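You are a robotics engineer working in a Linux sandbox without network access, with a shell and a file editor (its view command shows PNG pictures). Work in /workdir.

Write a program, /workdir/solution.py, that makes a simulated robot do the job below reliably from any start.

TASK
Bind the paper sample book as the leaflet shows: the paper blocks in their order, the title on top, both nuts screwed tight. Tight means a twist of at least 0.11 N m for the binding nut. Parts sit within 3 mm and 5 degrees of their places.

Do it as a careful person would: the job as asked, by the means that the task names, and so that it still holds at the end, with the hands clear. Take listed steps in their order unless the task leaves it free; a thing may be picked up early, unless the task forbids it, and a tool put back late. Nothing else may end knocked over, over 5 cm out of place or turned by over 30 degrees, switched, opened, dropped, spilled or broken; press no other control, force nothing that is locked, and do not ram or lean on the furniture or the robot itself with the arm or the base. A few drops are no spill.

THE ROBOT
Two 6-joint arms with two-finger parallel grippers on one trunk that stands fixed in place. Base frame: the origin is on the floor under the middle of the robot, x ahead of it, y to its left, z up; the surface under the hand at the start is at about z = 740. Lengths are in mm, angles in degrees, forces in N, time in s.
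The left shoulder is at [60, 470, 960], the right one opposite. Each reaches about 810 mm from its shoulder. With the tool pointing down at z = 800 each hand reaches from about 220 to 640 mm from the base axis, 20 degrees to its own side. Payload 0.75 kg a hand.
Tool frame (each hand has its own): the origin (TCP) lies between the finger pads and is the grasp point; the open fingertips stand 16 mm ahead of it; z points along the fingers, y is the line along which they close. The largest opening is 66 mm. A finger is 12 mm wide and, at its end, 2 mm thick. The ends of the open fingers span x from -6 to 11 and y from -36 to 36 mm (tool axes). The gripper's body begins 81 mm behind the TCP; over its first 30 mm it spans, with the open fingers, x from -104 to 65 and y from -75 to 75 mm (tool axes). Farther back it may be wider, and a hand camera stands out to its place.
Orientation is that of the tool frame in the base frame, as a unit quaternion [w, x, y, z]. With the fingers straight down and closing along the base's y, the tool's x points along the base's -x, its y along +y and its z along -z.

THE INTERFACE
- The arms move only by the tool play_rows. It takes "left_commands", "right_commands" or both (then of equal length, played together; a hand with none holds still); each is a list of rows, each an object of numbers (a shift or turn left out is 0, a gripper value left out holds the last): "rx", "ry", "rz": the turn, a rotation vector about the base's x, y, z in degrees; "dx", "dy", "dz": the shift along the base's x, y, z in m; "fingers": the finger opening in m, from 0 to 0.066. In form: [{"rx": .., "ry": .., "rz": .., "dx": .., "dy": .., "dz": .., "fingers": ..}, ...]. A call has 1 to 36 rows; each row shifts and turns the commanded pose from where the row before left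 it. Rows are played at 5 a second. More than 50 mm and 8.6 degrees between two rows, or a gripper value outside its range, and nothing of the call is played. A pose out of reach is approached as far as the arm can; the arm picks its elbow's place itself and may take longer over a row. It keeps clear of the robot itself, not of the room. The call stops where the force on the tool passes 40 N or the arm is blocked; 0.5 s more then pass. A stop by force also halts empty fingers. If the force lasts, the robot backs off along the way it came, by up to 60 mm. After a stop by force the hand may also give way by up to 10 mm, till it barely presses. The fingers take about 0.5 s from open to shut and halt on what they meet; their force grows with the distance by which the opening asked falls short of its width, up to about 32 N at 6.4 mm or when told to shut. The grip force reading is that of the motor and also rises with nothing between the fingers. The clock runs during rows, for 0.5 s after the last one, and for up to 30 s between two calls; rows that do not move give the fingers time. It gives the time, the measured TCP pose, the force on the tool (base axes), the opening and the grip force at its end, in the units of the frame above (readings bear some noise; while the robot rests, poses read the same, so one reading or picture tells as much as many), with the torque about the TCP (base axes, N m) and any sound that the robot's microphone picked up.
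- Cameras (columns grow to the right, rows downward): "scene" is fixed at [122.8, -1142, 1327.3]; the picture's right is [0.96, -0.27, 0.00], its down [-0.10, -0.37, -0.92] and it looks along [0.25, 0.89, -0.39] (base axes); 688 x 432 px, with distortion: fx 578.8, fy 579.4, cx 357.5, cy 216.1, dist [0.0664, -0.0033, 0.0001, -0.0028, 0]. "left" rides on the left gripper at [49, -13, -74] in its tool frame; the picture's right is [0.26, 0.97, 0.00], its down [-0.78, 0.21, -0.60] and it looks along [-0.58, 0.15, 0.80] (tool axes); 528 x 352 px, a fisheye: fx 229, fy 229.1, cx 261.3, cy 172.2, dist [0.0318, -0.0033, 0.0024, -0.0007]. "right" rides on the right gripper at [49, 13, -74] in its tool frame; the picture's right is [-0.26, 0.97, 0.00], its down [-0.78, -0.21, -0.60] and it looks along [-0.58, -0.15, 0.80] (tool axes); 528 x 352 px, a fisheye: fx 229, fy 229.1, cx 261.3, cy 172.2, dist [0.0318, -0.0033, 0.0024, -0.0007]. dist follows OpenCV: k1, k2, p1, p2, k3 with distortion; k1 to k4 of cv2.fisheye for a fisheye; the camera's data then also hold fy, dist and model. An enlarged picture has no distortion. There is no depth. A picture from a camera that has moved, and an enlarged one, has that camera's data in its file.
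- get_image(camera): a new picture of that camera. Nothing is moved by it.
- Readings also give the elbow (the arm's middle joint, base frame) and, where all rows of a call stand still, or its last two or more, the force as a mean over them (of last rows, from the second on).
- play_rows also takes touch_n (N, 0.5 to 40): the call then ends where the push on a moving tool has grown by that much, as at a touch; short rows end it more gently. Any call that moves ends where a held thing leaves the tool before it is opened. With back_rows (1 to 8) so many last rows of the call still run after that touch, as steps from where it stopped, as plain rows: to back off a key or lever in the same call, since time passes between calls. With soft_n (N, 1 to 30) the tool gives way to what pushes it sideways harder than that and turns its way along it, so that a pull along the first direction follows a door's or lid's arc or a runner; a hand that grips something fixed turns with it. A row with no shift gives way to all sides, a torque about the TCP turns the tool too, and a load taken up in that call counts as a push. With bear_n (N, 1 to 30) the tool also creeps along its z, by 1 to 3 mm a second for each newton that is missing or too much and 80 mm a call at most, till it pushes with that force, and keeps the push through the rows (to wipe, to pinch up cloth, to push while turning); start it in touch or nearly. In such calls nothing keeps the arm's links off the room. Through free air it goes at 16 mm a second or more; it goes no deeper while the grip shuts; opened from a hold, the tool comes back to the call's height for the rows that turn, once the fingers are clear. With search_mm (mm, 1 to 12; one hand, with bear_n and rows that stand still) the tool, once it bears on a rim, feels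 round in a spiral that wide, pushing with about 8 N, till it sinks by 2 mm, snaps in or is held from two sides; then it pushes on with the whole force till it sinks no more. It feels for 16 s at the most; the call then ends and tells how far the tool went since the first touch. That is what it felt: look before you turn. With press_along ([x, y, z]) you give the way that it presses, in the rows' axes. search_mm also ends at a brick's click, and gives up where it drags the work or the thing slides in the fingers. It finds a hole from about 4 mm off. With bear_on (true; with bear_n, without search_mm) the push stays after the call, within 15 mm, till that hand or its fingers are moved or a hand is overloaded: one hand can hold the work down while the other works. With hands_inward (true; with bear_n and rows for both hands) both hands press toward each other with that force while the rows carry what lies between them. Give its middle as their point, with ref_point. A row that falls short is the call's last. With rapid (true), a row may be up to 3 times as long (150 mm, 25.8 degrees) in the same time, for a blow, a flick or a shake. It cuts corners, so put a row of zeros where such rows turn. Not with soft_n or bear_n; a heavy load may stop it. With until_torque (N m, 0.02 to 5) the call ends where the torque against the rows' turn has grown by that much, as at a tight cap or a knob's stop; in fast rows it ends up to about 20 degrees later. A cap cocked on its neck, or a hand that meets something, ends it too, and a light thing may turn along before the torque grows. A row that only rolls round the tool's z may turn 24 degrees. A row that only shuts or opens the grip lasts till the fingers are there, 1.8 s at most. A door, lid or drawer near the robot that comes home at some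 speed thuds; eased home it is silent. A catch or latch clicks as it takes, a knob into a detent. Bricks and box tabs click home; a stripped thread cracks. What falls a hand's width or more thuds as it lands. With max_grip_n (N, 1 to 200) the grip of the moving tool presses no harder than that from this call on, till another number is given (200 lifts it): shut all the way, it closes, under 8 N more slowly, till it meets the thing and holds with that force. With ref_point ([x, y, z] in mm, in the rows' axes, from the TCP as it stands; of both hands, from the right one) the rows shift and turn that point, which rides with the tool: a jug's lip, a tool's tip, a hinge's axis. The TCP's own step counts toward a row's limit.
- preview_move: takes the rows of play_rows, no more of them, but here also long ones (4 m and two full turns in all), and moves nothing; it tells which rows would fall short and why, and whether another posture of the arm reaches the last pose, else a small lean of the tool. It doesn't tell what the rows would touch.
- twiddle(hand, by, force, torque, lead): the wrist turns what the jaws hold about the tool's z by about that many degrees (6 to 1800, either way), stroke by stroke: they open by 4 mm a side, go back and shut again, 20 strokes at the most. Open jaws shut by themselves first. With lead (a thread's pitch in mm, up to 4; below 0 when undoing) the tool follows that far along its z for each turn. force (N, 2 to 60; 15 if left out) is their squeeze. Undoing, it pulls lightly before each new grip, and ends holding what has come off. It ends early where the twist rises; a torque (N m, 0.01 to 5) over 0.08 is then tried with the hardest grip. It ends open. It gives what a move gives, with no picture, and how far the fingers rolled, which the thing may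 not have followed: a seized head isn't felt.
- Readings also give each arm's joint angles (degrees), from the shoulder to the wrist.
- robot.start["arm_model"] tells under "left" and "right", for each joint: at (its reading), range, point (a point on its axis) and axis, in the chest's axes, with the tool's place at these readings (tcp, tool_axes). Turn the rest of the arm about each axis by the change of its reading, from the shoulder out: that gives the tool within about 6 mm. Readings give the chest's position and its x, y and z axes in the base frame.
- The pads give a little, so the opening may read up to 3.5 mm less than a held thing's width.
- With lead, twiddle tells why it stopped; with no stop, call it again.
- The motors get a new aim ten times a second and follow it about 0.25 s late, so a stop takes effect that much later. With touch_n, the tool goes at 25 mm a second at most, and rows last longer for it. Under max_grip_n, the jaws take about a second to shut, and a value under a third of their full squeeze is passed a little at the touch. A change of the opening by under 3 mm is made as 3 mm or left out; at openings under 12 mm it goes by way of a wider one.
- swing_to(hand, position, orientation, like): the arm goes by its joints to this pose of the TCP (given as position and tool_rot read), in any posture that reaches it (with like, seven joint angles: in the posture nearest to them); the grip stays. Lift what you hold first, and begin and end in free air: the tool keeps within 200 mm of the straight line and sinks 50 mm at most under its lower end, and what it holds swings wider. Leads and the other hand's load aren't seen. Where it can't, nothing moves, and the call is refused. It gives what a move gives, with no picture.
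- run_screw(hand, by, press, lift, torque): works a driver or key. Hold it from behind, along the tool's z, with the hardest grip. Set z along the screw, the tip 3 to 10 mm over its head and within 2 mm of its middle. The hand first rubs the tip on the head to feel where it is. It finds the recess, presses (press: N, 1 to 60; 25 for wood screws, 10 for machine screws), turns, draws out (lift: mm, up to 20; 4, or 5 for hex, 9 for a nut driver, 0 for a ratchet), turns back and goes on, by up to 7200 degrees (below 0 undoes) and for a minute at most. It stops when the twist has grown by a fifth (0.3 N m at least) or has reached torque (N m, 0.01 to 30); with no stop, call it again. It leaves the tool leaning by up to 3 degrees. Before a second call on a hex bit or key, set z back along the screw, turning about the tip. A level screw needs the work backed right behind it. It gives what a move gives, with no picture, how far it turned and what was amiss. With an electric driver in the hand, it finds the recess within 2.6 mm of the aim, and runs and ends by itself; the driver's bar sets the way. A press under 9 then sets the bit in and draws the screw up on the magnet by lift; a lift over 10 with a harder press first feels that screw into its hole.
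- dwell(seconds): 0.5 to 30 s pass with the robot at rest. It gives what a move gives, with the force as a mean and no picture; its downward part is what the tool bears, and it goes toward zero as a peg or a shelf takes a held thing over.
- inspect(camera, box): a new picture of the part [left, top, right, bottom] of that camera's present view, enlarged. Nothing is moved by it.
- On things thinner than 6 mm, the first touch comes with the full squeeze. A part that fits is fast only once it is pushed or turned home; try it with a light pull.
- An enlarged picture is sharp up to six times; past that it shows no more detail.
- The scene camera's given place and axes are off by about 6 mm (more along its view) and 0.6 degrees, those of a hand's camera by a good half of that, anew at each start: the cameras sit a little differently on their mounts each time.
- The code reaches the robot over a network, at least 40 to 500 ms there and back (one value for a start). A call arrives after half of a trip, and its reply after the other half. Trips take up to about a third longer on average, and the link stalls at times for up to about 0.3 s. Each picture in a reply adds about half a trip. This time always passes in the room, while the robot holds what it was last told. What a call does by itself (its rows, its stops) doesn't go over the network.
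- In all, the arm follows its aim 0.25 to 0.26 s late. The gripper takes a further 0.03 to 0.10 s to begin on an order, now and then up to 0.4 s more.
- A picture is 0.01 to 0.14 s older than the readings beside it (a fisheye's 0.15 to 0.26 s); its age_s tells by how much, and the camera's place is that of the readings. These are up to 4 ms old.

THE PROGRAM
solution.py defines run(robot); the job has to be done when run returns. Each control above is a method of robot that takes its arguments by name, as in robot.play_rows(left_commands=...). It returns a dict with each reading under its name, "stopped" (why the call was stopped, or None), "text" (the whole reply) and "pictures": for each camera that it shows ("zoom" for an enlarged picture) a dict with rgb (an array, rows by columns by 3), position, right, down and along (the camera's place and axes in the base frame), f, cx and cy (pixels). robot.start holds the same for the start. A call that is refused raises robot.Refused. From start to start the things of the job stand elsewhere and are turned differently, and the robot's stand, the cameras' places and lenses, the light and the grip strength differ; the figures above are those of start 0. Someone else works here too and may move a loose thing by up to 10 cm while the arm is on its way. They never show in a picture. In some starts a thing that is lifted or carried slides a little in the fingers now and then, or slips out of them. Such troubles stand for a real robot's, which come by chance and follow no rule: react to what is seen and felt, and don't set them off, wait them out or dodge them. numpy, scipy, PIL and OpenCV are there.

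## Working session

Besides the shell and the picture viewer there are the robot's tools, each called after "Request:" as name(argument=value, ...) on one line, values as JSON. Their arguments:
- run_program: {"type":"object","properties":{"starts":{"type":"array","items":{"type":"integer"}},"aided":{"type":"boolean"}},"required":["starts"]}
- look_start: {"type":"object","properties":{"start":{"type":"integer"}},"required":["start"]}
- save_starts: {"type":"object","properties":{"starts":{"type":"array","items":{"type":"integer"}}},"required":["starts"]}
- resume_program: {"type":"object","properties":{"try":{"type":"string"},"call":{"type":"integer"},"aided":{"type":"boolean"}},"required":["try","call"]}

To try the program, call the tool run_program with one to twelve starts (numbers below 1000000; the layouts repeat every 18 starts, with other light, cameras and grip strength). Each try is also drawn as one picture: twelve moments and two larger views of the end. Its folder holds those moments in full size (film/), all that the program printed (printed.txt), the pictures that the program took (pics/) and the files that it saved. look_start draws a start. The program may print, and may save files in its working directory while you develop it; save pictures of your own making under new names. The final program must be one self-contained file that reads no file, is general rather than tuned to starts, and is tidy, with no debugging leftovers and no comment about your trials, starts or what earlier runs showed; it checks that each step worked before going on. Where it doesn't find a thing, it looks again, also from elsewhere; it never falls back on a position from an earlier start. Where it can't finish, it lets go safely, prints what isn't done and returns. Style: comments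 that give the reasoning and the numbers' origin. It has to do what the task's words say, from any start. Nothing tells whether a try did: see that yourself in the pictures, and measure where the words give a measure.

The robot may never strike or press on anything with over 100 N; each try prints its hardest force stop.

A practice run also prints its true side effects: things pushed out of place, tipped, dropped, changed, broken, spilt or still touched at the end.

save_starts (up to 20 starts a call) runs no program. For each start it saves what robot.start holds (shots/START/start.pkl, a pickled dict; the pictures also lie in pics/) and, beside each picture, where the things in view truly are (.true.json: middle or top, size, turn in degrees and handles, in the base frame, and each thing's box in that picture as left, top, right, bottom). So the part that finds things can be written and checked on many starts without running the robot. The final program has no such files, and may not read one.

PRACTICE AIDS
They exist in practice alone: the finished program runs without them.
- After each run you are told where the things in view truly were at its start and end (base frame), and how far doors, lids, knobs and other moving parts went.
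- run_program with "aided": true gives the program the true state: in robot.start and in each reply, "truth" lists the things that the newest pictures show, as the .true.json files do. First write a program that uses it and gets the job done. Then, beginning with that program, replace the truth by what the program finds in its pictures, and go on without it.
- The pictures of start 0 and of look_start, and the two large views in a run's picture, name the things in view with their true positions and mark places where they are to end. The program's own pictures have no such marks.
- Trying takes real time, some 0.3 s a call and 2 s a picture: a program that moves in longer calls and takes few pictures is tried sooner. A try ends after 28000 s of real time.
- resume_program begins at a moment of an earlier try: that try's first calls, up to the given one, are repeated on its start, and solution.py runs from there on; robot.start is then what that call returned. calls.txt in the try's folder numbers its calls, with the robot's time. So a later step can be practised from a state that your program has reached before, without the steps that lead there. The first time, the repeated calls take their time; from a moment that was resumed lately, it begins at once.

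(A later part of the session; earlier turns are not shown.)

```bash
cd /workdir && cat src/f_bind.py
```

```text
# ---------------------------------------------------------------- the layers

BOOK_YAW = -90.      # as the layers lie, holes away from the robot
NEAREST_SITE = 300.  # at x = 260 the hand that holds the book would meet the robot's trunk
BESIDE = 92.         # middle to middle, a part this far from the book leaves room for an open finger
ASLANT = 12.         # a part that leans more than this is laid flat before it is threaded
EASY_STRETCH = 545.  # beyond this the arm is so straight that its height wavers by millimetres
LOW_TRAVEL = TABLE + POST_TOP + 12      # for short ways at the book: just clear of the posts' tips


def pinch(lean=0.):
    """The tool's pose about the middle of the fingertips' edge, its wrist leaned toward -x."""
    return turn(y=-lean) @ DOWN @ shift(-PAD_X, 0, -TIP_Z)


def above(T, height):
    """The tool's pose that much farther up, with the fingers staying in their planes."""
    up = np.array([0, 0, 1]) - T[2, 1] * T[:3, 1]
    return shift(*height * up / np.linalg.norm(up)) @ T


def inward(arm):
    """The turn from a part's frame, as it lies on the book, to one whose x points away from this arm."""
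    return turn(z=90 - 90 * arm.sign)


def both_tips(fit):
    return fit.share > .85 and min(fit.matched[fit.outline[:, 0] * side > 0].sum() for side in (-1, 1)) >= 8


class Binder(Bench):
    """Threads the layers onto the posts."""

    def choose_site(self):
        """The free place on the table that both arms reach best. It lies between the loose parts,
        for there the table is sure to go on."""
        corners = np.vstack([carry(part.pose, part.corners())[:, :2] for part in self.layers])
        self.survey(self.busy, corners[:, 0].min() - 10, corners[:, 1].mean() / 2)
        cells = np.stack(np.meshgrid(np.arange(150., 700, 5), np.arange(-300., 300, 5), TABLE), -1)[:, :, 0]
        bare = [COLOUR[name] for name in ('table', 'shaded table', 'white', 'room')]
        free = np.any([np.isin(view.sample(view.colours, view.pixels(cells), cv2.INTER_NEAREST), bare)
                       for arm, view in self.surveys], 0)
        free |= (abs(carry(inv(self.book.pose), cells)[..., :2]) < self.book.half + 25).all(2)
        free = ndimage.binary_closing(free, np.ones((2, 2)))
        hull = cv2.convexHull(corners.astype(np.float32))
        room = ndimage.binary_erosion(free, np.ones((33, 19)))      # the book, and some 18 mm all round
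        places = [p for p in cells[room]
                  if p[0] >= NEAREST_SITE and cv2.pointPolygonTest(hull, p[:2].tolist(), False) > 0]
        if not places:
            raise Trouble('there is no room for the book between the boards')
        best = min(places, key=lambda p: max(np.linalg.norm(p - arm.shoulder) for arm in self.arms))
        self.site = lying(*best, BOOK_YAW)

    def locate(self, thing, arm):
        """Measures the thing from where the hand is; if it has gone, looks for it and returns False."""
        before, level = thing.pose, 1 if thing is self.book else 12
        if not self.sight(arm, thing, level):
            self.find(thing, len(self.surveys), level)
            return False
        return (abs(difference(thing.pose, before)) < (20, 20, 8, 5, 5, 10)).all()

    def plan_carry(self, site):
        """A grip on a post, and the way along which it brings the book nearest to the site."""
        book, start = self.book, self.book.pose
        lift = 0 if book.layers else 30         # with paper on it, it is too heavy for one post, and slides
        holes = [hole for hole, taken in zip(HOLES, book.nuts) if not taken]
        swing = wrap(yaw_of(site) - yaw_of(start))
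        for share, lean in product((1, .5, 0), (0, 12, 24, 36)):
            count = int(abs(share * swing) // 30) + 2
            way = [lying(*start[:2, 3] + t * (site - start)[:2, 3], start[2, 3] + lift,
                         yaw_of(start) + t * share * swing) for t in np.linspace(0, 1, count)]
            plans = []
            for arm, hole, yaw in product(self.arms, holes, range(0, 360, 30)):
                grip = shift(*hole, max(POST_TOP - 24, book.top + 2 + lean / 12)) @ turn(z=yaw) @ pinch(lean)
                stretch = max(arm.stretch(T @ grip) for T in way)
                poses = [T @ grip for T in (start, shift(z=65) @ start, *way)]
                if stretch < REACH - 15 and arm.can_reach(*poses):
                    joints = [arm.joints_for(T) for T in poses]
                    if abs(np.diff(joints, axis=0)).max() < 90:
                        plans.append((stretch + abs(np.array(joints)[:, 5]).max() / 2, arm, grip, way))
            if plans:
                return min(plans, key=lambda plan: plan[0])[1:]
        raise Trouble('the back cover is out of reach')

    def place_book(self, site, tolerance):
        """Brings the back cover to the site (in x, y and yaw), for neither arm reaches far past the middle."""
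        book = self.book
        for _ in range(10):
            if (abs(difference(site, book.pose)[[0, 1, 5]]) < tolerance).all() or all(book.nuts):
                return
            arm = self.plan_carry(site)[0]
            self.hover(arm)
            if not self.locate(book, arm):
                continue
            planned, grip, way = self.plan_carry(site)
            if planned is not arm:
                continue
            self.go(arm, shift(z=45) @ book.pose @ grip)
            arm.fingers(36)
            arm.move(shift(z=20) @ book.pose @ grip, 10)
            arm.move(book.pose @ grip, 10)
            with suppress(Slipped):
                if arm.close_on(book, 2 * POST_RADIUS):
                    for T in way:
                        arm.move(T @ inv(arm.held), 20)
                    book.pose = lying(*way[-1][:2, 3], book.pose[2, 3], yaw_of(way[-1]))
                    if not book.layers:
                        self.set_down(arm, book.pose)
            self.withdraw(arm, 36, 50)
            self.hover(arm)
            self.locate(book, arm)
        raise Trouble('the back cover cannot be brought within reach of both arms')

    @staticmethod
    def set_down(arm, place, beyond=3):
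        """Lowers the load onto its place; the command goes a little farther, to be sure it rests."""
        arm.move(shift(z=10) @ place @ inv(arm.held), 8)
        arm.move(shift(z=-beyond) @ place @ inv(arm.held), 5)
        arm.load.pose = place

    def withdraw(self, arm, opening, height):
        arm.let_go(opening)
        self.lift(arm, height, 15)
        if opening < OPEN:
            arm.fingers(OPEN)

    def clears(self, T):
        """Whether the open hand at this pose keeps off the posts, and its body off what lies on the boards."""
        heights = np.linspace(self.book.top, POST_TOP, 8)
        posts = carry(inv(T) @ self.book.pose, [(*hole, z) for hole, z in product(HOLES, heights)])
        posts[:, 1] = abs(posts[:, 1]) - OPEN / 2
        planes = ConvexHull(FINGER_HULL).equations
        return ((posts @ planes[:, :3].T + planes[:, 3]).max(1).min() > POST_RADIUS + 2
                and carry(T, BODY)[:, 2].min() > RISER + 12)

    def plan_grip(self, part, aside=0):
        """The arm, and its pose in the part's frame: across the part's width, the camera toward the other arm.

        To spare reach the hand leans toward its own side. For a far part it also rolls and turns
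        toward the robot; rolled by over 6 degrees, one finger would miss a cover while the other
        stood on the board. If a fall has left the part leaning sideways, the hand stays up to 20
        degrees more upright than it, as far as the pads' friction allows.
        """
        slope, aslant = np.degrees(np.arcsin(part.pose[2, 1])), tilt_of(part.pose) > ASLANT
        ease = np.clip(np.clip(slope, -15, 15) - slope, -20, 20)
        sink = max(.5, 6.5 - part.thickness) + part.half[1] * abs(np.sin(np.radians(ease)))      # below its underside
        over_posts = shift(z=POST_TOP) @ self.book.pose
        choices = [(lean, 0, 0, 0) for lean in (*range(0, 26, 5), -5, -10, -15)]
        choices += [(25, 15, 0, 0), (25, 30, 3, 0), (25, 45, 4, 2), (28, 45, 5, 4), (30, 48, 6, 7), (32, 48, 7, 10)]
        choices += [(lean, 0, 0, 180) for lean in (0, -10, -20) if aslant]      # spares the last joint
        arms = sorted(self.arms, key=lambda arm: np.linalg.norm(arm.shoulder - part.pose[:3, 3]))
        for arm, dodge, (lean, along, roll, skew) in product(arms, (0, 15, -15, 30, -30), choices):
            along += aside + dodge
            grip = (turn(x=ease) @ shift(z=roll / 3 - sink) @ turn(x=roll) @ inward(arm) @ shift(x=-along)
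                    @ turn(z=skew * arm.sign) @ pinch(lean))
            T = part.pose @ grip
            if (abs(along) < part.half[0] - 8 and arm.stretch(T) < REACH - 8
                    and self.clears(T) and arm.can_reach(T, above(T, 45))
                    and (aslant or arm.can_reach(over_posts @ grip)
                         and (arm.stretch(over_posts @ grip) < EASY_STRETCH or lean >= 25))):
                return arm, grip
        raise Trouble(f'the {part.name} is out of reach')

    @staticmethod
    def take(arm, part, grip):
        """Goes down round the part from just above it and shuts the fingers. Tells whether they hold it."""
        T, depth = part.pose @ grip, part.top - carry(grip, (PAD_X, 0, TIP_Z))[2]
        roll = abs(T[2, 1])
        if any(arm.move(above(T, height), 8) for height in (28, depth + 9)):
            return False
        if roll < .14:      # the fingers have 3 mm to spare, and one that lands on a cover's edge flips it over
            depth += 1 + roll * OPEN / 2
            arm.lower(above(T, depth), np.eye(4), 1, depth - 1)
            print('  pick lower', ' '.join('%.0f/%.1f' % t[:2] for t in arm.trace), 'push %.1f' % arm.trace[-1][2])
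        else:
            arm.move(T, 8)
        print('  pick miss', difference(part.pose @ grip, arm.tool()), 'grip', to_vector(grip @ inv(pinch()))[:3], 'tilt %.0f %.0f' % (tilt_of(part.pose), tilt_of(arm.tool())))
        tips = carry(inv(part.pose) @ arm.tool(),
                     [[(x, y, TIP_Z) for x in (PAD_X - 5, PAD_X + 5)] for y in (-OPEN / 2, OPEN / 2)])
        # A finger that stands on something would only push the part about.
        if tips[..., 2].min(1).max() < part.top and arm.close_on(part, 2 * part.half[1]):
            arm.held[1, 3] = inv(grip)[1, 3]        # the fingers have pushed it to their middle
            return True

    def make_room(self, part):
        """Slides the book away from a part that has fallen so close beside it that no finger fits between."""
        x, y, z = carry(inv(self.book.pose), part.pose[:3, 3])
        if abs(x) < 85 and 50 < abs(y) < BESIDE - 14 and z < self.book.top - 6:
            self.place_book(self.book.pose @ shift(y=y - np.sign(y) * BESIDE), (10, 15, 10))

    def pick(self, part):
        for aside in (0, 0, 0, 12, -12, 24, -24):      # a rib or a neighbour may be in a finger's way
            self.make_room(part)
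            arm, grip = self.plan_grip(part, aside)
            self.go(arm, above(part.pose @ grip, 45))
            if not self.locate(part, arm) or not arm.can_reach(part.pose @ grip) or not self.clears(part.pose @ grip):
                continue
            if self.take(arm, part, grip):
                return arm, grip
            self.withdraw(arm, OPEN, 45)
        raise Trouble(f'the {part.name} cannot be picked up')

    def put_aside(self, arm):
        """Lays the part on the table beyond the book, where both arms reach it and it hides nothing."""
        place = self.book.pose @ shift(y=BESIDE)
        T = self.leaned(arm, place @ inv(arm.held), place[:3, 3], spare=22)      # so low, the shoulder nears its stop
        ends = np.vstack([carry(arm.held, arm.load.corners()), [(PAD_X, y, TIP_Z) for y in (-OPEN / 2, OPEN / 2)]])
        T = shift(z=TABLE - carry(T, ends)[:, 2].min()) @ T
        self.go(arm, self.raised(arm, T, 25), TRAVEL + 15)
        self.set_down(arm, T @ arm.held)

    @staticmethod
    def measure_load(arm, view):
        """Finds how the part lies in the fingers now. Tells whether it could."""
        part, expected = arm.load, arm.tool() @ arm.held
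        for slides in ([(0, 0, 0)], product((0, -10, 10), (0, -7, 7), (0, -12, 12))):
            fit = max((Fit(view, expected @ shift(x, 0, z) @ turn(y=pitch), part.outline, (6, 3, 4, 5, 8, 3), 4)
                       for x, z, pitch in slides), key=lambda fit: fit.matched.sum())
            if fit.share > .8:
                print('  held change', to_vector(inv(expected) @ fit.pose), 'share %.2f' % fit.share)
                arm.held = inv(arm.tool()) @ fit.pose
                view.hide(fit.pose, part.corners() * 1.03)
                return True
        print('  load not made out', fit.share)

    def viewpoint(self, arm, tried):
        """A new place for the load, in the book's frame, at which it and the fingers hide the tips least."""
        view, load = arm.preview(), arm.tool() @ arm.held
        view.hide(load, arm.load.corners() * 1.03)
        room = np.minimum(cv2.distanceTransform(view.clear, cv2.DIST_L2, 3), 4)     # in pixels; 4 are about 2 mm

        def rating(place):
            T = load @ shift(*-place)       # the book as it would then lie before the camera
            points = self.book.tips(carry(inv(T), view.eye), POST_TOP - 7)[:, :3]
            free = view.sample(room, view.pixels(carry(T, points))[None])[0]
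            # The nearer it is to where it is going, the less the arm's errors change on the way.
            return min(free[points[:, 0] * side > 0].mean() for side in (-1, 1)) - np.linalg.norm(place[:2]) / 50
        places = np.array(list(product(range(-48, 49, 4), range(-34, -13, 2), [POST_TOP + 13])))
        left = [p for p in places if all(np.linalg.norm(p - done) > 5 for done in tried)
                and arm.stretch(self.book.pose @ shift(*p) @ inv(arm.held)) < REACH + 15]
        return max(left, key=rating, default=places[0])

    def aim_at_posts(self, arm):
        """Holds the part beside the posts' tips, so that one picture shows both. Tells whether it did."""
        book, part, tried = self.book, arm.load, []
        for _ in range(4):
            tried.append(self.viewpoint(arm, tried))
            print('  viewpoint', tried[-1][:2])
            self.go(arm, self.leaned(arm, book.pose @ shift(*tried[-1]) @ inv(arm.held), most=10), LOW_TRAVEL)
            both = np.vstack([carry(arm.tool() @ arm.held, part.corners() * 1.1), carry(book.pose, book.corners())])
            view = arm.look(both, at_load=True)
            if not self.measure_load(arm, view):
                continue
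            for x, y in product((0, -7, 7), repeat=2):      # a try that failed may have pushed the book
                rough = Fit(view, book.pose @ shift(x, y), book.outline, (5, 5, 2, .5, .5, 4), 4)
                fit = Fit(view, rough.pose, book.tips, (2, 2, 2, .3, .3, 2), 1.5)
                if both_tips(fit):
                    print('  tips', to_vector(inv(book.pose) @ fit.pose), 'share %.2f %.2f vis %.2f' % (rough.share, fit.share, fit.visible.mean()))
                    book.pose = fit.pose
                    return True
            print('  no tips')

    def slide_down(self, arm):
        """Lowers the part along the posts. Returns how far below their tips it has got."""
        depth = arm.lower(self.book.pose @ shift(z=POST_TOP), arm.held, .6, POST_TOP - self.book.top - .5)
        print('  lower %.1f short' % (POST_TOP - self.book.top - depth), ' '.join('%.0f/%.1f' % t[:2] + 'S' * int(t[3]) for t in arm.trace), 'push %.1f' % arm.trace[-1][2])
        return depth

    def thread(self, arm):
        """Threads the part in the hand onto the posts and down to the stack. Tells whether it has."""
        self.lift(arm, 20)
        for _ in range(8):
            if not self.aim_at_posts(arm):
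                break
            arm.move(self.book.pose @ shift(z=POST_TOP + 7) @ inv(arm.held), 10)
            if self.slide_down(arm) > 5:       # more than the fingers and the arm give when it rests on the tips
                arm.load.pose = arm.tool() @ arm.held
                return True
            self.lift(arm, 14)

    def view_book(self, arm, distance=195):
        """Brings the camera over the book, whose length then runs down the picture."""
        self.go(arm, self.overlook(arm, carry(self.book.pose, (0, 0, self.book.top)), distance,
                                   yaw_of(self.book.pose @ inward(arm)), slant=.3))

    def check_book(self, arm):
        """Each arm has its own small errors, so it measures the book for itself."""
        for distance in (195, 195, 220, 180, 245, 205):
            if self.book.seen_by is not arm:
                self.view_book(arm, distance)
                if not self.locate(self.book, arm):
                    self.book.seen_by = None
                self.place_book(self.site, (35, 40, 20))
        if self.book.seen_by is not arm:
            raise Trouble('the book cannot be measured')

    def gap_below(self, arm, part):
        """How far above the stack the part is, if both posts go through it; else None."""
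        book = self.book
        if not part.was_near(book.pose[:2, 3], 60):
            return None
        self.view_book(arm)
        view = arm.look(carry(book.pose, book.corners() * (1.25, 1.5, 1)))
        part.on_book = True
        for part.floor in (TABLE + book.top, TABLE + (book.top + POST_TOP) / 2):
            layer = next(filter(None, (part.measure(view, blob, 12) for blob in part.spot(view)[:2])), None)
            if layer:
                break
        part.on_book, part.floor = False, RISER
        if not layer:
            return None
        part.pose = layer.pose
        T = part.pose @ turn(z=180 * (abs(wrap(yaw_of(part.pose) - yaw_of(book.pose))) > 90))
        x, y, z = carry(T, (*HOLES.mean(0), 0))
        foot = min(POST_TOP - 5, z - book.pose[2, 3] + part.thickness)
        posts = Fit(view, lying(x, y, book.pose[2, 3], yaw_of(T)) @ shift(*-HOLES.mean(0)),
                    lambda eye: book.tips(eye, foot), (1, 1, 3, .3, .3, 1), 2)
        if both_tips(posts):
            book.pose, book.seen_by = posts.pose, arm
        holes = carry(inv(book.pose) @ T, np.c_[HOLES, (0, 0)])
        print('  gaps', holes[:, 2] - book.top, 'off', (holes[:, :2] - HOLES).ravel(), 'shares %.2f %.2f' % (layer.share, posts.share), to_vector(posts.pose), 'tilt %.1f' % tilt_of(T))
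        if abs(holes[:, :2] - HOLES).max() < 7 and holes[:, 2].max() < POST_TOP - 2:
            part.pose = T
            return holes[:, 2].max() - book.top

    def add_layer(self, part):
        book = self.book
        self.check_book(self.plan_grip(part)[0])
        for _ in range(12):
            arm, grip = self.pick(part)
            lost = False
            with suppress(Slipped):
                lost = tilt_of(part.pose) > ASLANT or not self.thread(arm)
                if lost:
                    self.put_aside(arm)
            for _ in range(5):
                self.withdraw(arm, OPEN, max(20, TRAVEL - arm.tool()[2, 3] + TIP_Z))
                gap = self.gap_below(arm, part)
                if gap is None:
                    break
                if gap < 3.5:       # seated ones read within 2 mm, jammed ones over 5
                    return book.add(part)
                self.go(arm, above(part.pose @ grip, 45))
                with suppress(Slipped):
                    if self.take(arm, part, grip):
                        self.slide_down(arm)
            else:
                break
            if lost:
                book.seen_by = None
                self.check_book(arm)
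            else:       # its fall may have pushed the book, but it may also hide it now
                self.view_book(arm)
                self.sight(arm, book, 1)
            self.find(part, len(self.surveys), 12)
        raise Trouble(f'the {part.name} is not down on the stack')
```

```bash
cd /workdir && cat src/c_arm.py
```

```text
# ---------------------------------------------------------------- the arms

JOINTS = [0, 1, 3, 4, 5, 6]     # of the seven listed, the third does not move
REACH = 600.                    # shoulder to wrist; 606 would be the arm stretched straight
LEAST_REACH = 228.              # at about 205 the hand meets the arm's base
SPARE = (9, 3, 9, 9, 9, 9)      # degrees that a plan keeps from the joints' limits; the far parts need the shoulder's
HAND_LENGTH = 200.              # wrist to TCP
OPEN = 66.
TIP_Z = 16.                     # the fingertips' edge in the tool frame ...
PAD_X = 3.7                     # ... and its middle: it runs from x = -1.3 to 8.7
# One finger with a margin round it, y counted outward from its inner face.
FINGER_HULL = np.array([(-2, -.7, 17), (10, -.7, 17), (-2, 3, 17), (10, 3, 17),
                        (-32, 7.5, -66), (22, 7.5, -66), (-32, 62, -66), (22, 62, -66)], float)
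BODY = np.array(list(product((-104, 65), (-75, 75), [-81])))      # the corners where the gripper's body begins


def finger_outline(opening):
    """The tip edge and the straight back edge of both fingers (triangulated from pictures)."""
    y = opening / 2 - .1
    one = np.vstack([line((.7, y, TIP_Z), (5.7, y, TIP_Z), 12), line((-2, y + .2, 14), (-9.22, y + 2.24, -6), 20)])
    return np.vstack([one, one * (1, -1, 1, 1, -1, 1, 1)])


def given_camera(picture):
    axes = np.array([picture['right'], picture['down'], picture['along']]).T
    return pose(Rotation.from_matrix(axes).as_matrix(), picture['position'])


class Arm:
    """One arm with its camera. Its poses are true ones: the readings with the calibration applied."""

    def __init__(self, robot, side):
        self.robot, self.side, self.sign = robot, side, 1 if side == 'left' else -1
        model, chest = robot.start['arm_model'][side], np.array(robot.start['chest position'])
        self.zero = np.array(model['at'])[JOINTS]
        self.pivots = np.array(model['point'])[JOINTS] + chest
        self.axes = np.array(model['axis'])[JOINTS]
        self.axes /= np.linalg.norm(self.axes, axis=1, keepdims=True)
        self.limits = np.array(model['range'])[JOINTS]
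        self.flange = pose(Rotation.from_matrix(np.array(model['tool_axes']).T).as_matrix(), model['tcp'] + chest)
        self.shoulder = self.pivots[1]
        self.offset, self.flex = np.zeros(6), np.zeros(6)      # what the motors' readings leave out
        self.lag_change = np.zeros((2, 6))
        self.command, self.anchored = None, False              # joint angles of the commanded pose
        self.other = None                                      # the other arm
        self.load, self.held = None, None                      # the thing in the hand, and its pose there
        self.read(robot.start)
        self.lens = robot.start['pictures'][side]
        self.mount, self.mount_covariance = inv(self.tool()) @ given_camera(self.lens), None
        self.cast = View(self.lens, given_camera(self.lens), self.mount, self.opening).measure_cast()

    # -- geometry

    def chain(self, q):
        """The tool's pose for these joint angles, and its shift and turn per degree of each."""
        T, axes, pivots = np.eye(4), [], []
        for axis, pivot, angle in zip(self.axes, self.pivots, q - self.zero):
            axes.append(T[:3, :3] @ axis)
            pivots.append(T[:3, :3] @ pivot + T[:3, 3])
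            joint = turn(*axis * angle)
            joint[:3, 3] = pivot - joint[:3, :3] @ pivot
            T = T @ joint
        T = T @ self.flange
        return T, np.vstack([np.radians(np.cross(axes, T[:3, 3] - pivots)).T, np.transpose(axes)])

    def lever(self, q):
        """The lever of the hand's weight about each joint, as a part of its usual length."""
        T, slopes = self.chain(q)
        sink = np.degrees(slopes[2]) + np.cross(slopes[3:].T, -HAND_LENGTH / 2 * T[:3, 2])[:, 2]
        return -sink / (400, 400, 250, 50, 50, 400)

    def swung(self, angle):
        """How everything that the arm has measured moves if its first joint is off by this angle."""
        return shift(*self.pivots[0]) @ turn(*self.axes[0] * angle) @ shift(*-self.pivots[0])

    def tool(self, q=None):
        q = self.q if q is None else q
        return self.chain(q + self.offset + self.flex * self.lever(q))[0]

    def solve(self, T, q):
        for _ in range(40):
            now, slopes = self.chain(q)
            step = np.linalg.lstsq(slopes, difference(T, now), rcond=None)[0]
            q = q + step * min(1, 15 / (abs(step).max() + 1e-9))
            if abs(step).max() < 1e-3:
                break
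        return q

    def stretch(self, T):
        return np.linalg.norm(T[:3, 3] - HAND_LENGTH * T[:3, 2] - self.shoulder)

    def joints_for(self, T, near=None, margin=3):
        """The readings at which the tool is truly at T (elbow up); None if it cannot get there."""
        if not 170 < self.stretch(T) <= REACH + 2:
            return None
        if near is None:
            x, y = T[:2, 3] - self.shoulder[:2]
            swing = -self.sign * np.degrees(np.arctan2(y, x))
            near = np.array([swing, 20, 85, 0, 75, wrap(swing + self.sign * (yaw_of(T) - 180))])
        q = self.solve(T, near)
        q = q - self.offset - self.flex * self.lever(q)
        q[5] = wrap(q[5])
        return q if ((q > self.limits[:, 0] + margin) & (q < self.limits[:, 1] - margin)).all() else None

    def can_reach(self, *poses):
        """Whether it gets to these poses with something to spare, for the joints and for its own base."""
        return all(self.stretch(T) > LEAST_REACH and self.joints_for(T, margin=SPARE) is not None for T in poses)

    # -- readings

    def read(self, reply):
        self.reply = reply
        self.opening = reply[self.side + '_grip_width']
        # The angles come rounded to 0.1 degrees, a millimetre at the tool; the pose refines them.
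        q = np.array(reply[self.side + '_joint angles'])[JOINTS]
        w, x, y, z = reply[self.side + '_tool_rot']
        T, slopes = self.chain(q)
        miss = difference(pose(Rotation.from_quat([x, y, z, w]).as_matrix(), reply[self.side + '_position']), T)
        weight = np.array([.5, .5, .5, 1, 1, 1])
        self.q = q + np.linalg.lstsq(np.vstack([slopes * weight[:, None], np.eye(6)]),
                                     np.r_[miss * weight, np.zeros(6)], rcond=None)[0]
        return reply

    def preview(self):
        """A stand-in for the picture that the camera would take now, to tell where things would show."""
        return View(self.lens, self.tool() @ self.mount, self.mount, self.opening, self.cast)

    def look(self, points=None, margin=12, at_load=False):
        """A new picture: the whole view, or an enlargement round these points."""
        if points is None:
            picture = self.robot.get_image(camera=self.side)['pictures'][self.side]
        else:
            whole = self.preview()
            pixels = np.clip(whole.pixels(points), 0, whole.size)
            low, high = np.maximum(pixels.min(0) - margin, 0), np.minimum(pixels.max(0) + margin, whole.size)
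            picture = self.robot.inspect(camera=self.side, box=[int(v) for v in (*low, *high)])['pictures']['zoom']
        view = View(picture, self.tool() @ self.mount, self.mount, self.opening, self.cast)
        view.q, view.picture = self.q, picture
        if self.load and not at_load:
            view.hide(self.tool() @ self.held, self.load.corners() * 1.04)
        return view

    def calibrate_mount(self):
        """Finds where the camera truly sits (some 3 mm off its given place each way) from the open fingers."""
        outline = finger_outline(self.opening)
        view = self.look(carry(self.tool(), outline[:, :3]), 36)
        view.clear[:] = 1
        for start in sorted(product(range(-12, 13, 4), repeat=3), key=np.linalg.norm):
            fit = Fit(view, self.tool() @ shift(*start), lambda eye: outline, (9, 9, 9, .3, .3, .3), 3)
            if fit.matched.mean() > .93:
                self.mount, self.mount_covariance = inv(fit.pose) @ view.camera, fit.covariance
                return

    def calibrate(self, sightings):
        """Fits the joints' offsets so that the parts lie level, at their heights, and at the same
        place in every view. Each sighting is a part and its Fit."""
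        def weight(covariance, shift_error, turn_error):
            floor = np.diag(np.repeat([shift_error, turn_error], 3) ** 2)
            return np.linalg.cholesky(np.linalg.inv(covariance + floor)).T
        weights = [weight(fit.covariance, .4, .2) for part, fit in sightings]      # the joints' play
        parts, mount = {part: fit.pose for part, fit in sightings}, self.mount
        # How far each unknown may be off: the offsets (the first is left to `reconcile`), the flex
        # under the hand's weight, the mount, and each part's x, y, z and yaw.
        prior = np.diag(1 / np.r_[.01, [2.5] * 5, [.5] * 6, [1] * 6, [50, 50, 1, 10] * len(parts)])
        prior[12:18, 12:18] = weight(self.mount_covariance, .1, .01)

        def misses(values):
            self.offset, self.flex, self.mount = values[:6], values[6:12], inv(from_vector(values[12:18])) @ mount
            for (part, T), (x, y, z, yaw) in zip(parts.items(), values[18:].reshape(-1, 4)):
                part.pose = lying(T[0, 3] + x, T[1, 3] + y, part.floor + z, yaw_of(T) + yaw)
            return np.concatenate([prior @ values] + [
                w @ to_vector(inv(part.pose) @ self.tool(fit.view.q) @ self.mount @ inv(fit.view.camera) @ fit.pose)
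                for (part, fit), w in zip(sightings, weights)])
        values = np.zeros(len(prior))
        for scale in (10, 2):       # a part that someone moved between two views must not count
            values = least_squares(misses, values, loss='cauchy', f_scale=scale, max_nfev=15).x
        misses(values)

    # -- moving

    def lag(self):
        """How far each joint stays off its command after moving up (first row) or down (second).
        Friction and sag, measured on moves both ways; the shoulder's grows with the arm's stretch."""
        sag = 1.5 * self.lever(self.q)[1]
        return np.array([[-.13, .3, 0, -.2, -.22, -.2], [.1, sag, .95, .2, .2, .17]]) + self.lag_change

    def anchor(self):
        """Sets the command outright. It is not known at first, nor after a call that was cut short."""
        command = self.q - self.lag().mean(0)
        T = self.chain(command)[0]
        x, y, z, w = Rotation.from_matrix(T[:3, :3]).as_quat()
        self.read(self.robot.swing_to(hand=self.side, position=T[:3, 3].tolist(), orientation=[w, x, y, z],
                                      like=self.reply[self.side + '_joint angles']))
        self.command, self.anchored = command, True

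    def play(self, commands, opening=None):
        """Plays commands given as joint angles, after setting the fingers if an opening is given.
        Returns why the call was cut short, or None."""
        path = [self.command]
        for q in commands:      # a row may take 50 mm and 8.6 degrees, or 24 if it only rolls
            step, change = difference(self.chain(q)[0], self.chain(path[-1])[0]), q - path[-1]
            size = max(np.linalg.norm(step[:3]) / 40, np.linalg.norm(step[3:]) / 7)
            size = size if change[:5].any() else abs(change[5]) / 23
            path += list(np.linspace(path[-1], q, int(size) + 2)[1:])
        poses = [self.chain(q)[0] for q in path]
        steps = [difference(b, a) / (1000, 1000, 1000, 1, 1, 1) for a, b in zip(poses, poses[1:])]
        rows = [] if opening is None else [{'fingers': opening / 1000}]
        rows += [dict(zip(('dx', 'dy', 'dz', 'rx', 'ry', 'rz'), step.tolist())) for step in steps] + [{'dz': 0.}]
        self.command = path[-1]
        for first in range(0, len(rows), 36):
            reply = self.read(self.robot.play_rows(**{self.side + '_commands': rows[first:first + 36]}))
            stopped = reply['stopped'] or ('out of reach' if 'out of reach' in reply['text'] else None)
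            if stopped:     # that sets the commands of both arms to where they were then
                for arm in (self, self.other):
                    arm.read(reply)
                    arm.command, arm.anchored = arm.q, False
                break
        self.check_load()
        return stopped

    def check_load(self):
        """The fingers keep squeezing, so they shut when their load has gone."""
        if self.load and self.opening < self.grasp - min(6, self.grasp / 2):
            thing, self.load = self.load, None
            thing.pose = self.tool() @ self.held
            print(f'The {thing.name} has slipped out of the {self.side} hand.')
            raise Slipped(f'the {thing.name} is lost')

    def move(self, goal, stride=30.):
        """Goes straight to the goal, some `stride` mm a row, each joint commanded ahead by its lag."""
        end = self.joints_for(goal)
        if end is None:
            raise Trouble(f'the {self.side} arm cannot reach {goal[:3, 3].round()}')
        begin, here = self.q, self.tool()[:3, 3]
        travel = end - begin
        roll = abs(travel[5] - travel[0]) + abs(travel[3:5]).max() / 2 + abs(travel[[1, 2, 4]].sum())
        count = int(np.ceil(1.3 * max(np.linalg.norm(goal[:3, 3] - here) / stride, roll / 5, .5)))    # 5 degrees a row
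        shares = np.linspace(0, 1, count + 1)
        shares -= .3 * np.sin(2 * np.pi * shares) / (2 * np.pi)       # eases in and out
        path = [begin]
        for share in shares[1:-1]:
            q = begin + share * travel
            between = self.joints_for(pose(self.tool(q)[:3, :3], here + share * (goal[:3, 3] - here)), q)
            path.append(q if between is None else between)
        path.append(end)
        up, down = self.lag()
        ways = np.clip(np.diff(path, axis=0) / np.diff(shares)[:, None] / .15, -1, 1)
        stopped = self.play([q - (up + down) / 2 - way * (up - down) / 2 for q, way in zip(path[1:], ways)])
        if not stopped:     # friction differs from robot to robot, and sag from pose to pose
            moved = np.array([travel > .5, travel < -.5]) & (abs(self.q - end) < 1.5)
            self.lag_change = .9 * self.lag_change + .5 * moved * (self.q - end)
        return stopped

    def relax(self):
        """Commands each joint to the middle of its play, where it neither moves nor pushes."""
        self.play([self.q - self.lag().mean(0)])

    def roll(self, angle, opening=None):
        """Turns the last joint alone to this angle, as fast as a row may."""
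        return self.play([np.r_[self.command[:5], angle]], opening)

    def fingers(self, opening):
        self.play([], opening)

    def close_on(self, thing, width):
        """Shuts the fingers; tells whether they hold something of that width (the pads give a little)."""
        self.fingers(0)
        if width - 3.6 < self.opening < width + 2:
            self.load, self.held, self.grasp = thing, inv(self.tool()) @ thing.pose, self.opening
        return self.load is not None

    def let_go(self, opening=OPEN):
        self.load = None
        self.fingers(opening)

    def lower(self, gate, held, tolerance, depth):
        """Lowers the frame `held`, which rides with the tool, through the gate and straight on by
        `depth`, or till it meets something. Returns how far below the gate it has got.

        Every move shakes the joints by some tenths of a degree, but one that is commanded to the
        middle of its play mostly stays put. So the wrist alone takes aim, and once that is within
        the tolerance the shoulder alone goes down.
        """
        up, down = self.lag()
        command = self.q - (up + down) / 2
        command[1] = self.q[1] - up[1] - .3 * (down[1] - up[1])
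        bias = -(up + down)[3:] / 2
        sways = [(0, 3.5), (0, -3.5), (3.5, 0), (-3.5, 0)] * 2
        self.trace = []
        for _ in range(70):
            tool, slopes = self.tool(), self.chain(self.q + self.offset)[1]
            now = tool @ held
            slopes[:3] += np.radians(np.cross(slopes[3:].T, now[:3, 3] - tool[:3, 3])).T
            slopes, height = slopes[np.ix_([0, 1, 2, 5], [1, 3, 4, 5])], now[2, 3] - gate[2, 3]
            push = (command[1] - self.q[1] + up[1]) * -slopes[2, 0]               # in mm, of about 1.2 N each
            # A hole may catch on the shoulder below a post's thread; swaying under a light push frees it.
            caught = push > 3 and 8 < -height < depth - 3 and len(sways) > 0
            miss = difference(gate @ shift(*sways.pop(0)) if caught else gate, now)[[0, 1, 2, 5]]
            if caught:
                stride, miss[2] = 5 - push, 0
            elif height < -4:
                stride = np.clip(depth + height + .7, 1.5, 4)
                miss[2] = -stride
            else:
                stride = min(max(2.5, height - 6), max(1.5, depth + height + .7))
                miss[2] = -height if height > 0 else -stride / 2       # the height at which the aim counts
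            step = np.linalg.solve(slopes, miss)
            aside = np.linalg.norm((slopes[:, 1:] @ step[1:]) * (1, 1, 0, .7))     # a degree is 0.7 mm at the holes
            self.trace.append((height, aside, push, caught))
            blocked = push > (8 if height < -4 else 5) and not caught
            if height < -depth or blocked or (abs(height) < .7 and aside > 2.5 * tolerance):
                break
            bias += .25 * np.clip(step[1:], -.4, .4) * (height > 0)
            slack = .15 if height > -4 else .22         # the wrist's own friction
            command[3:] = self.q[3:] + step[1:] + bias + np.clip(.6 * step[1:], -slack, slack)
            if aside < tolerance or not .7 < height < 8:
                command[1] += stride / -slopes[2, 0]
            if self.play([command.copy()]):
                break
        self.relax()        # or the hand would jerk down when the fingers open
        return -height
```

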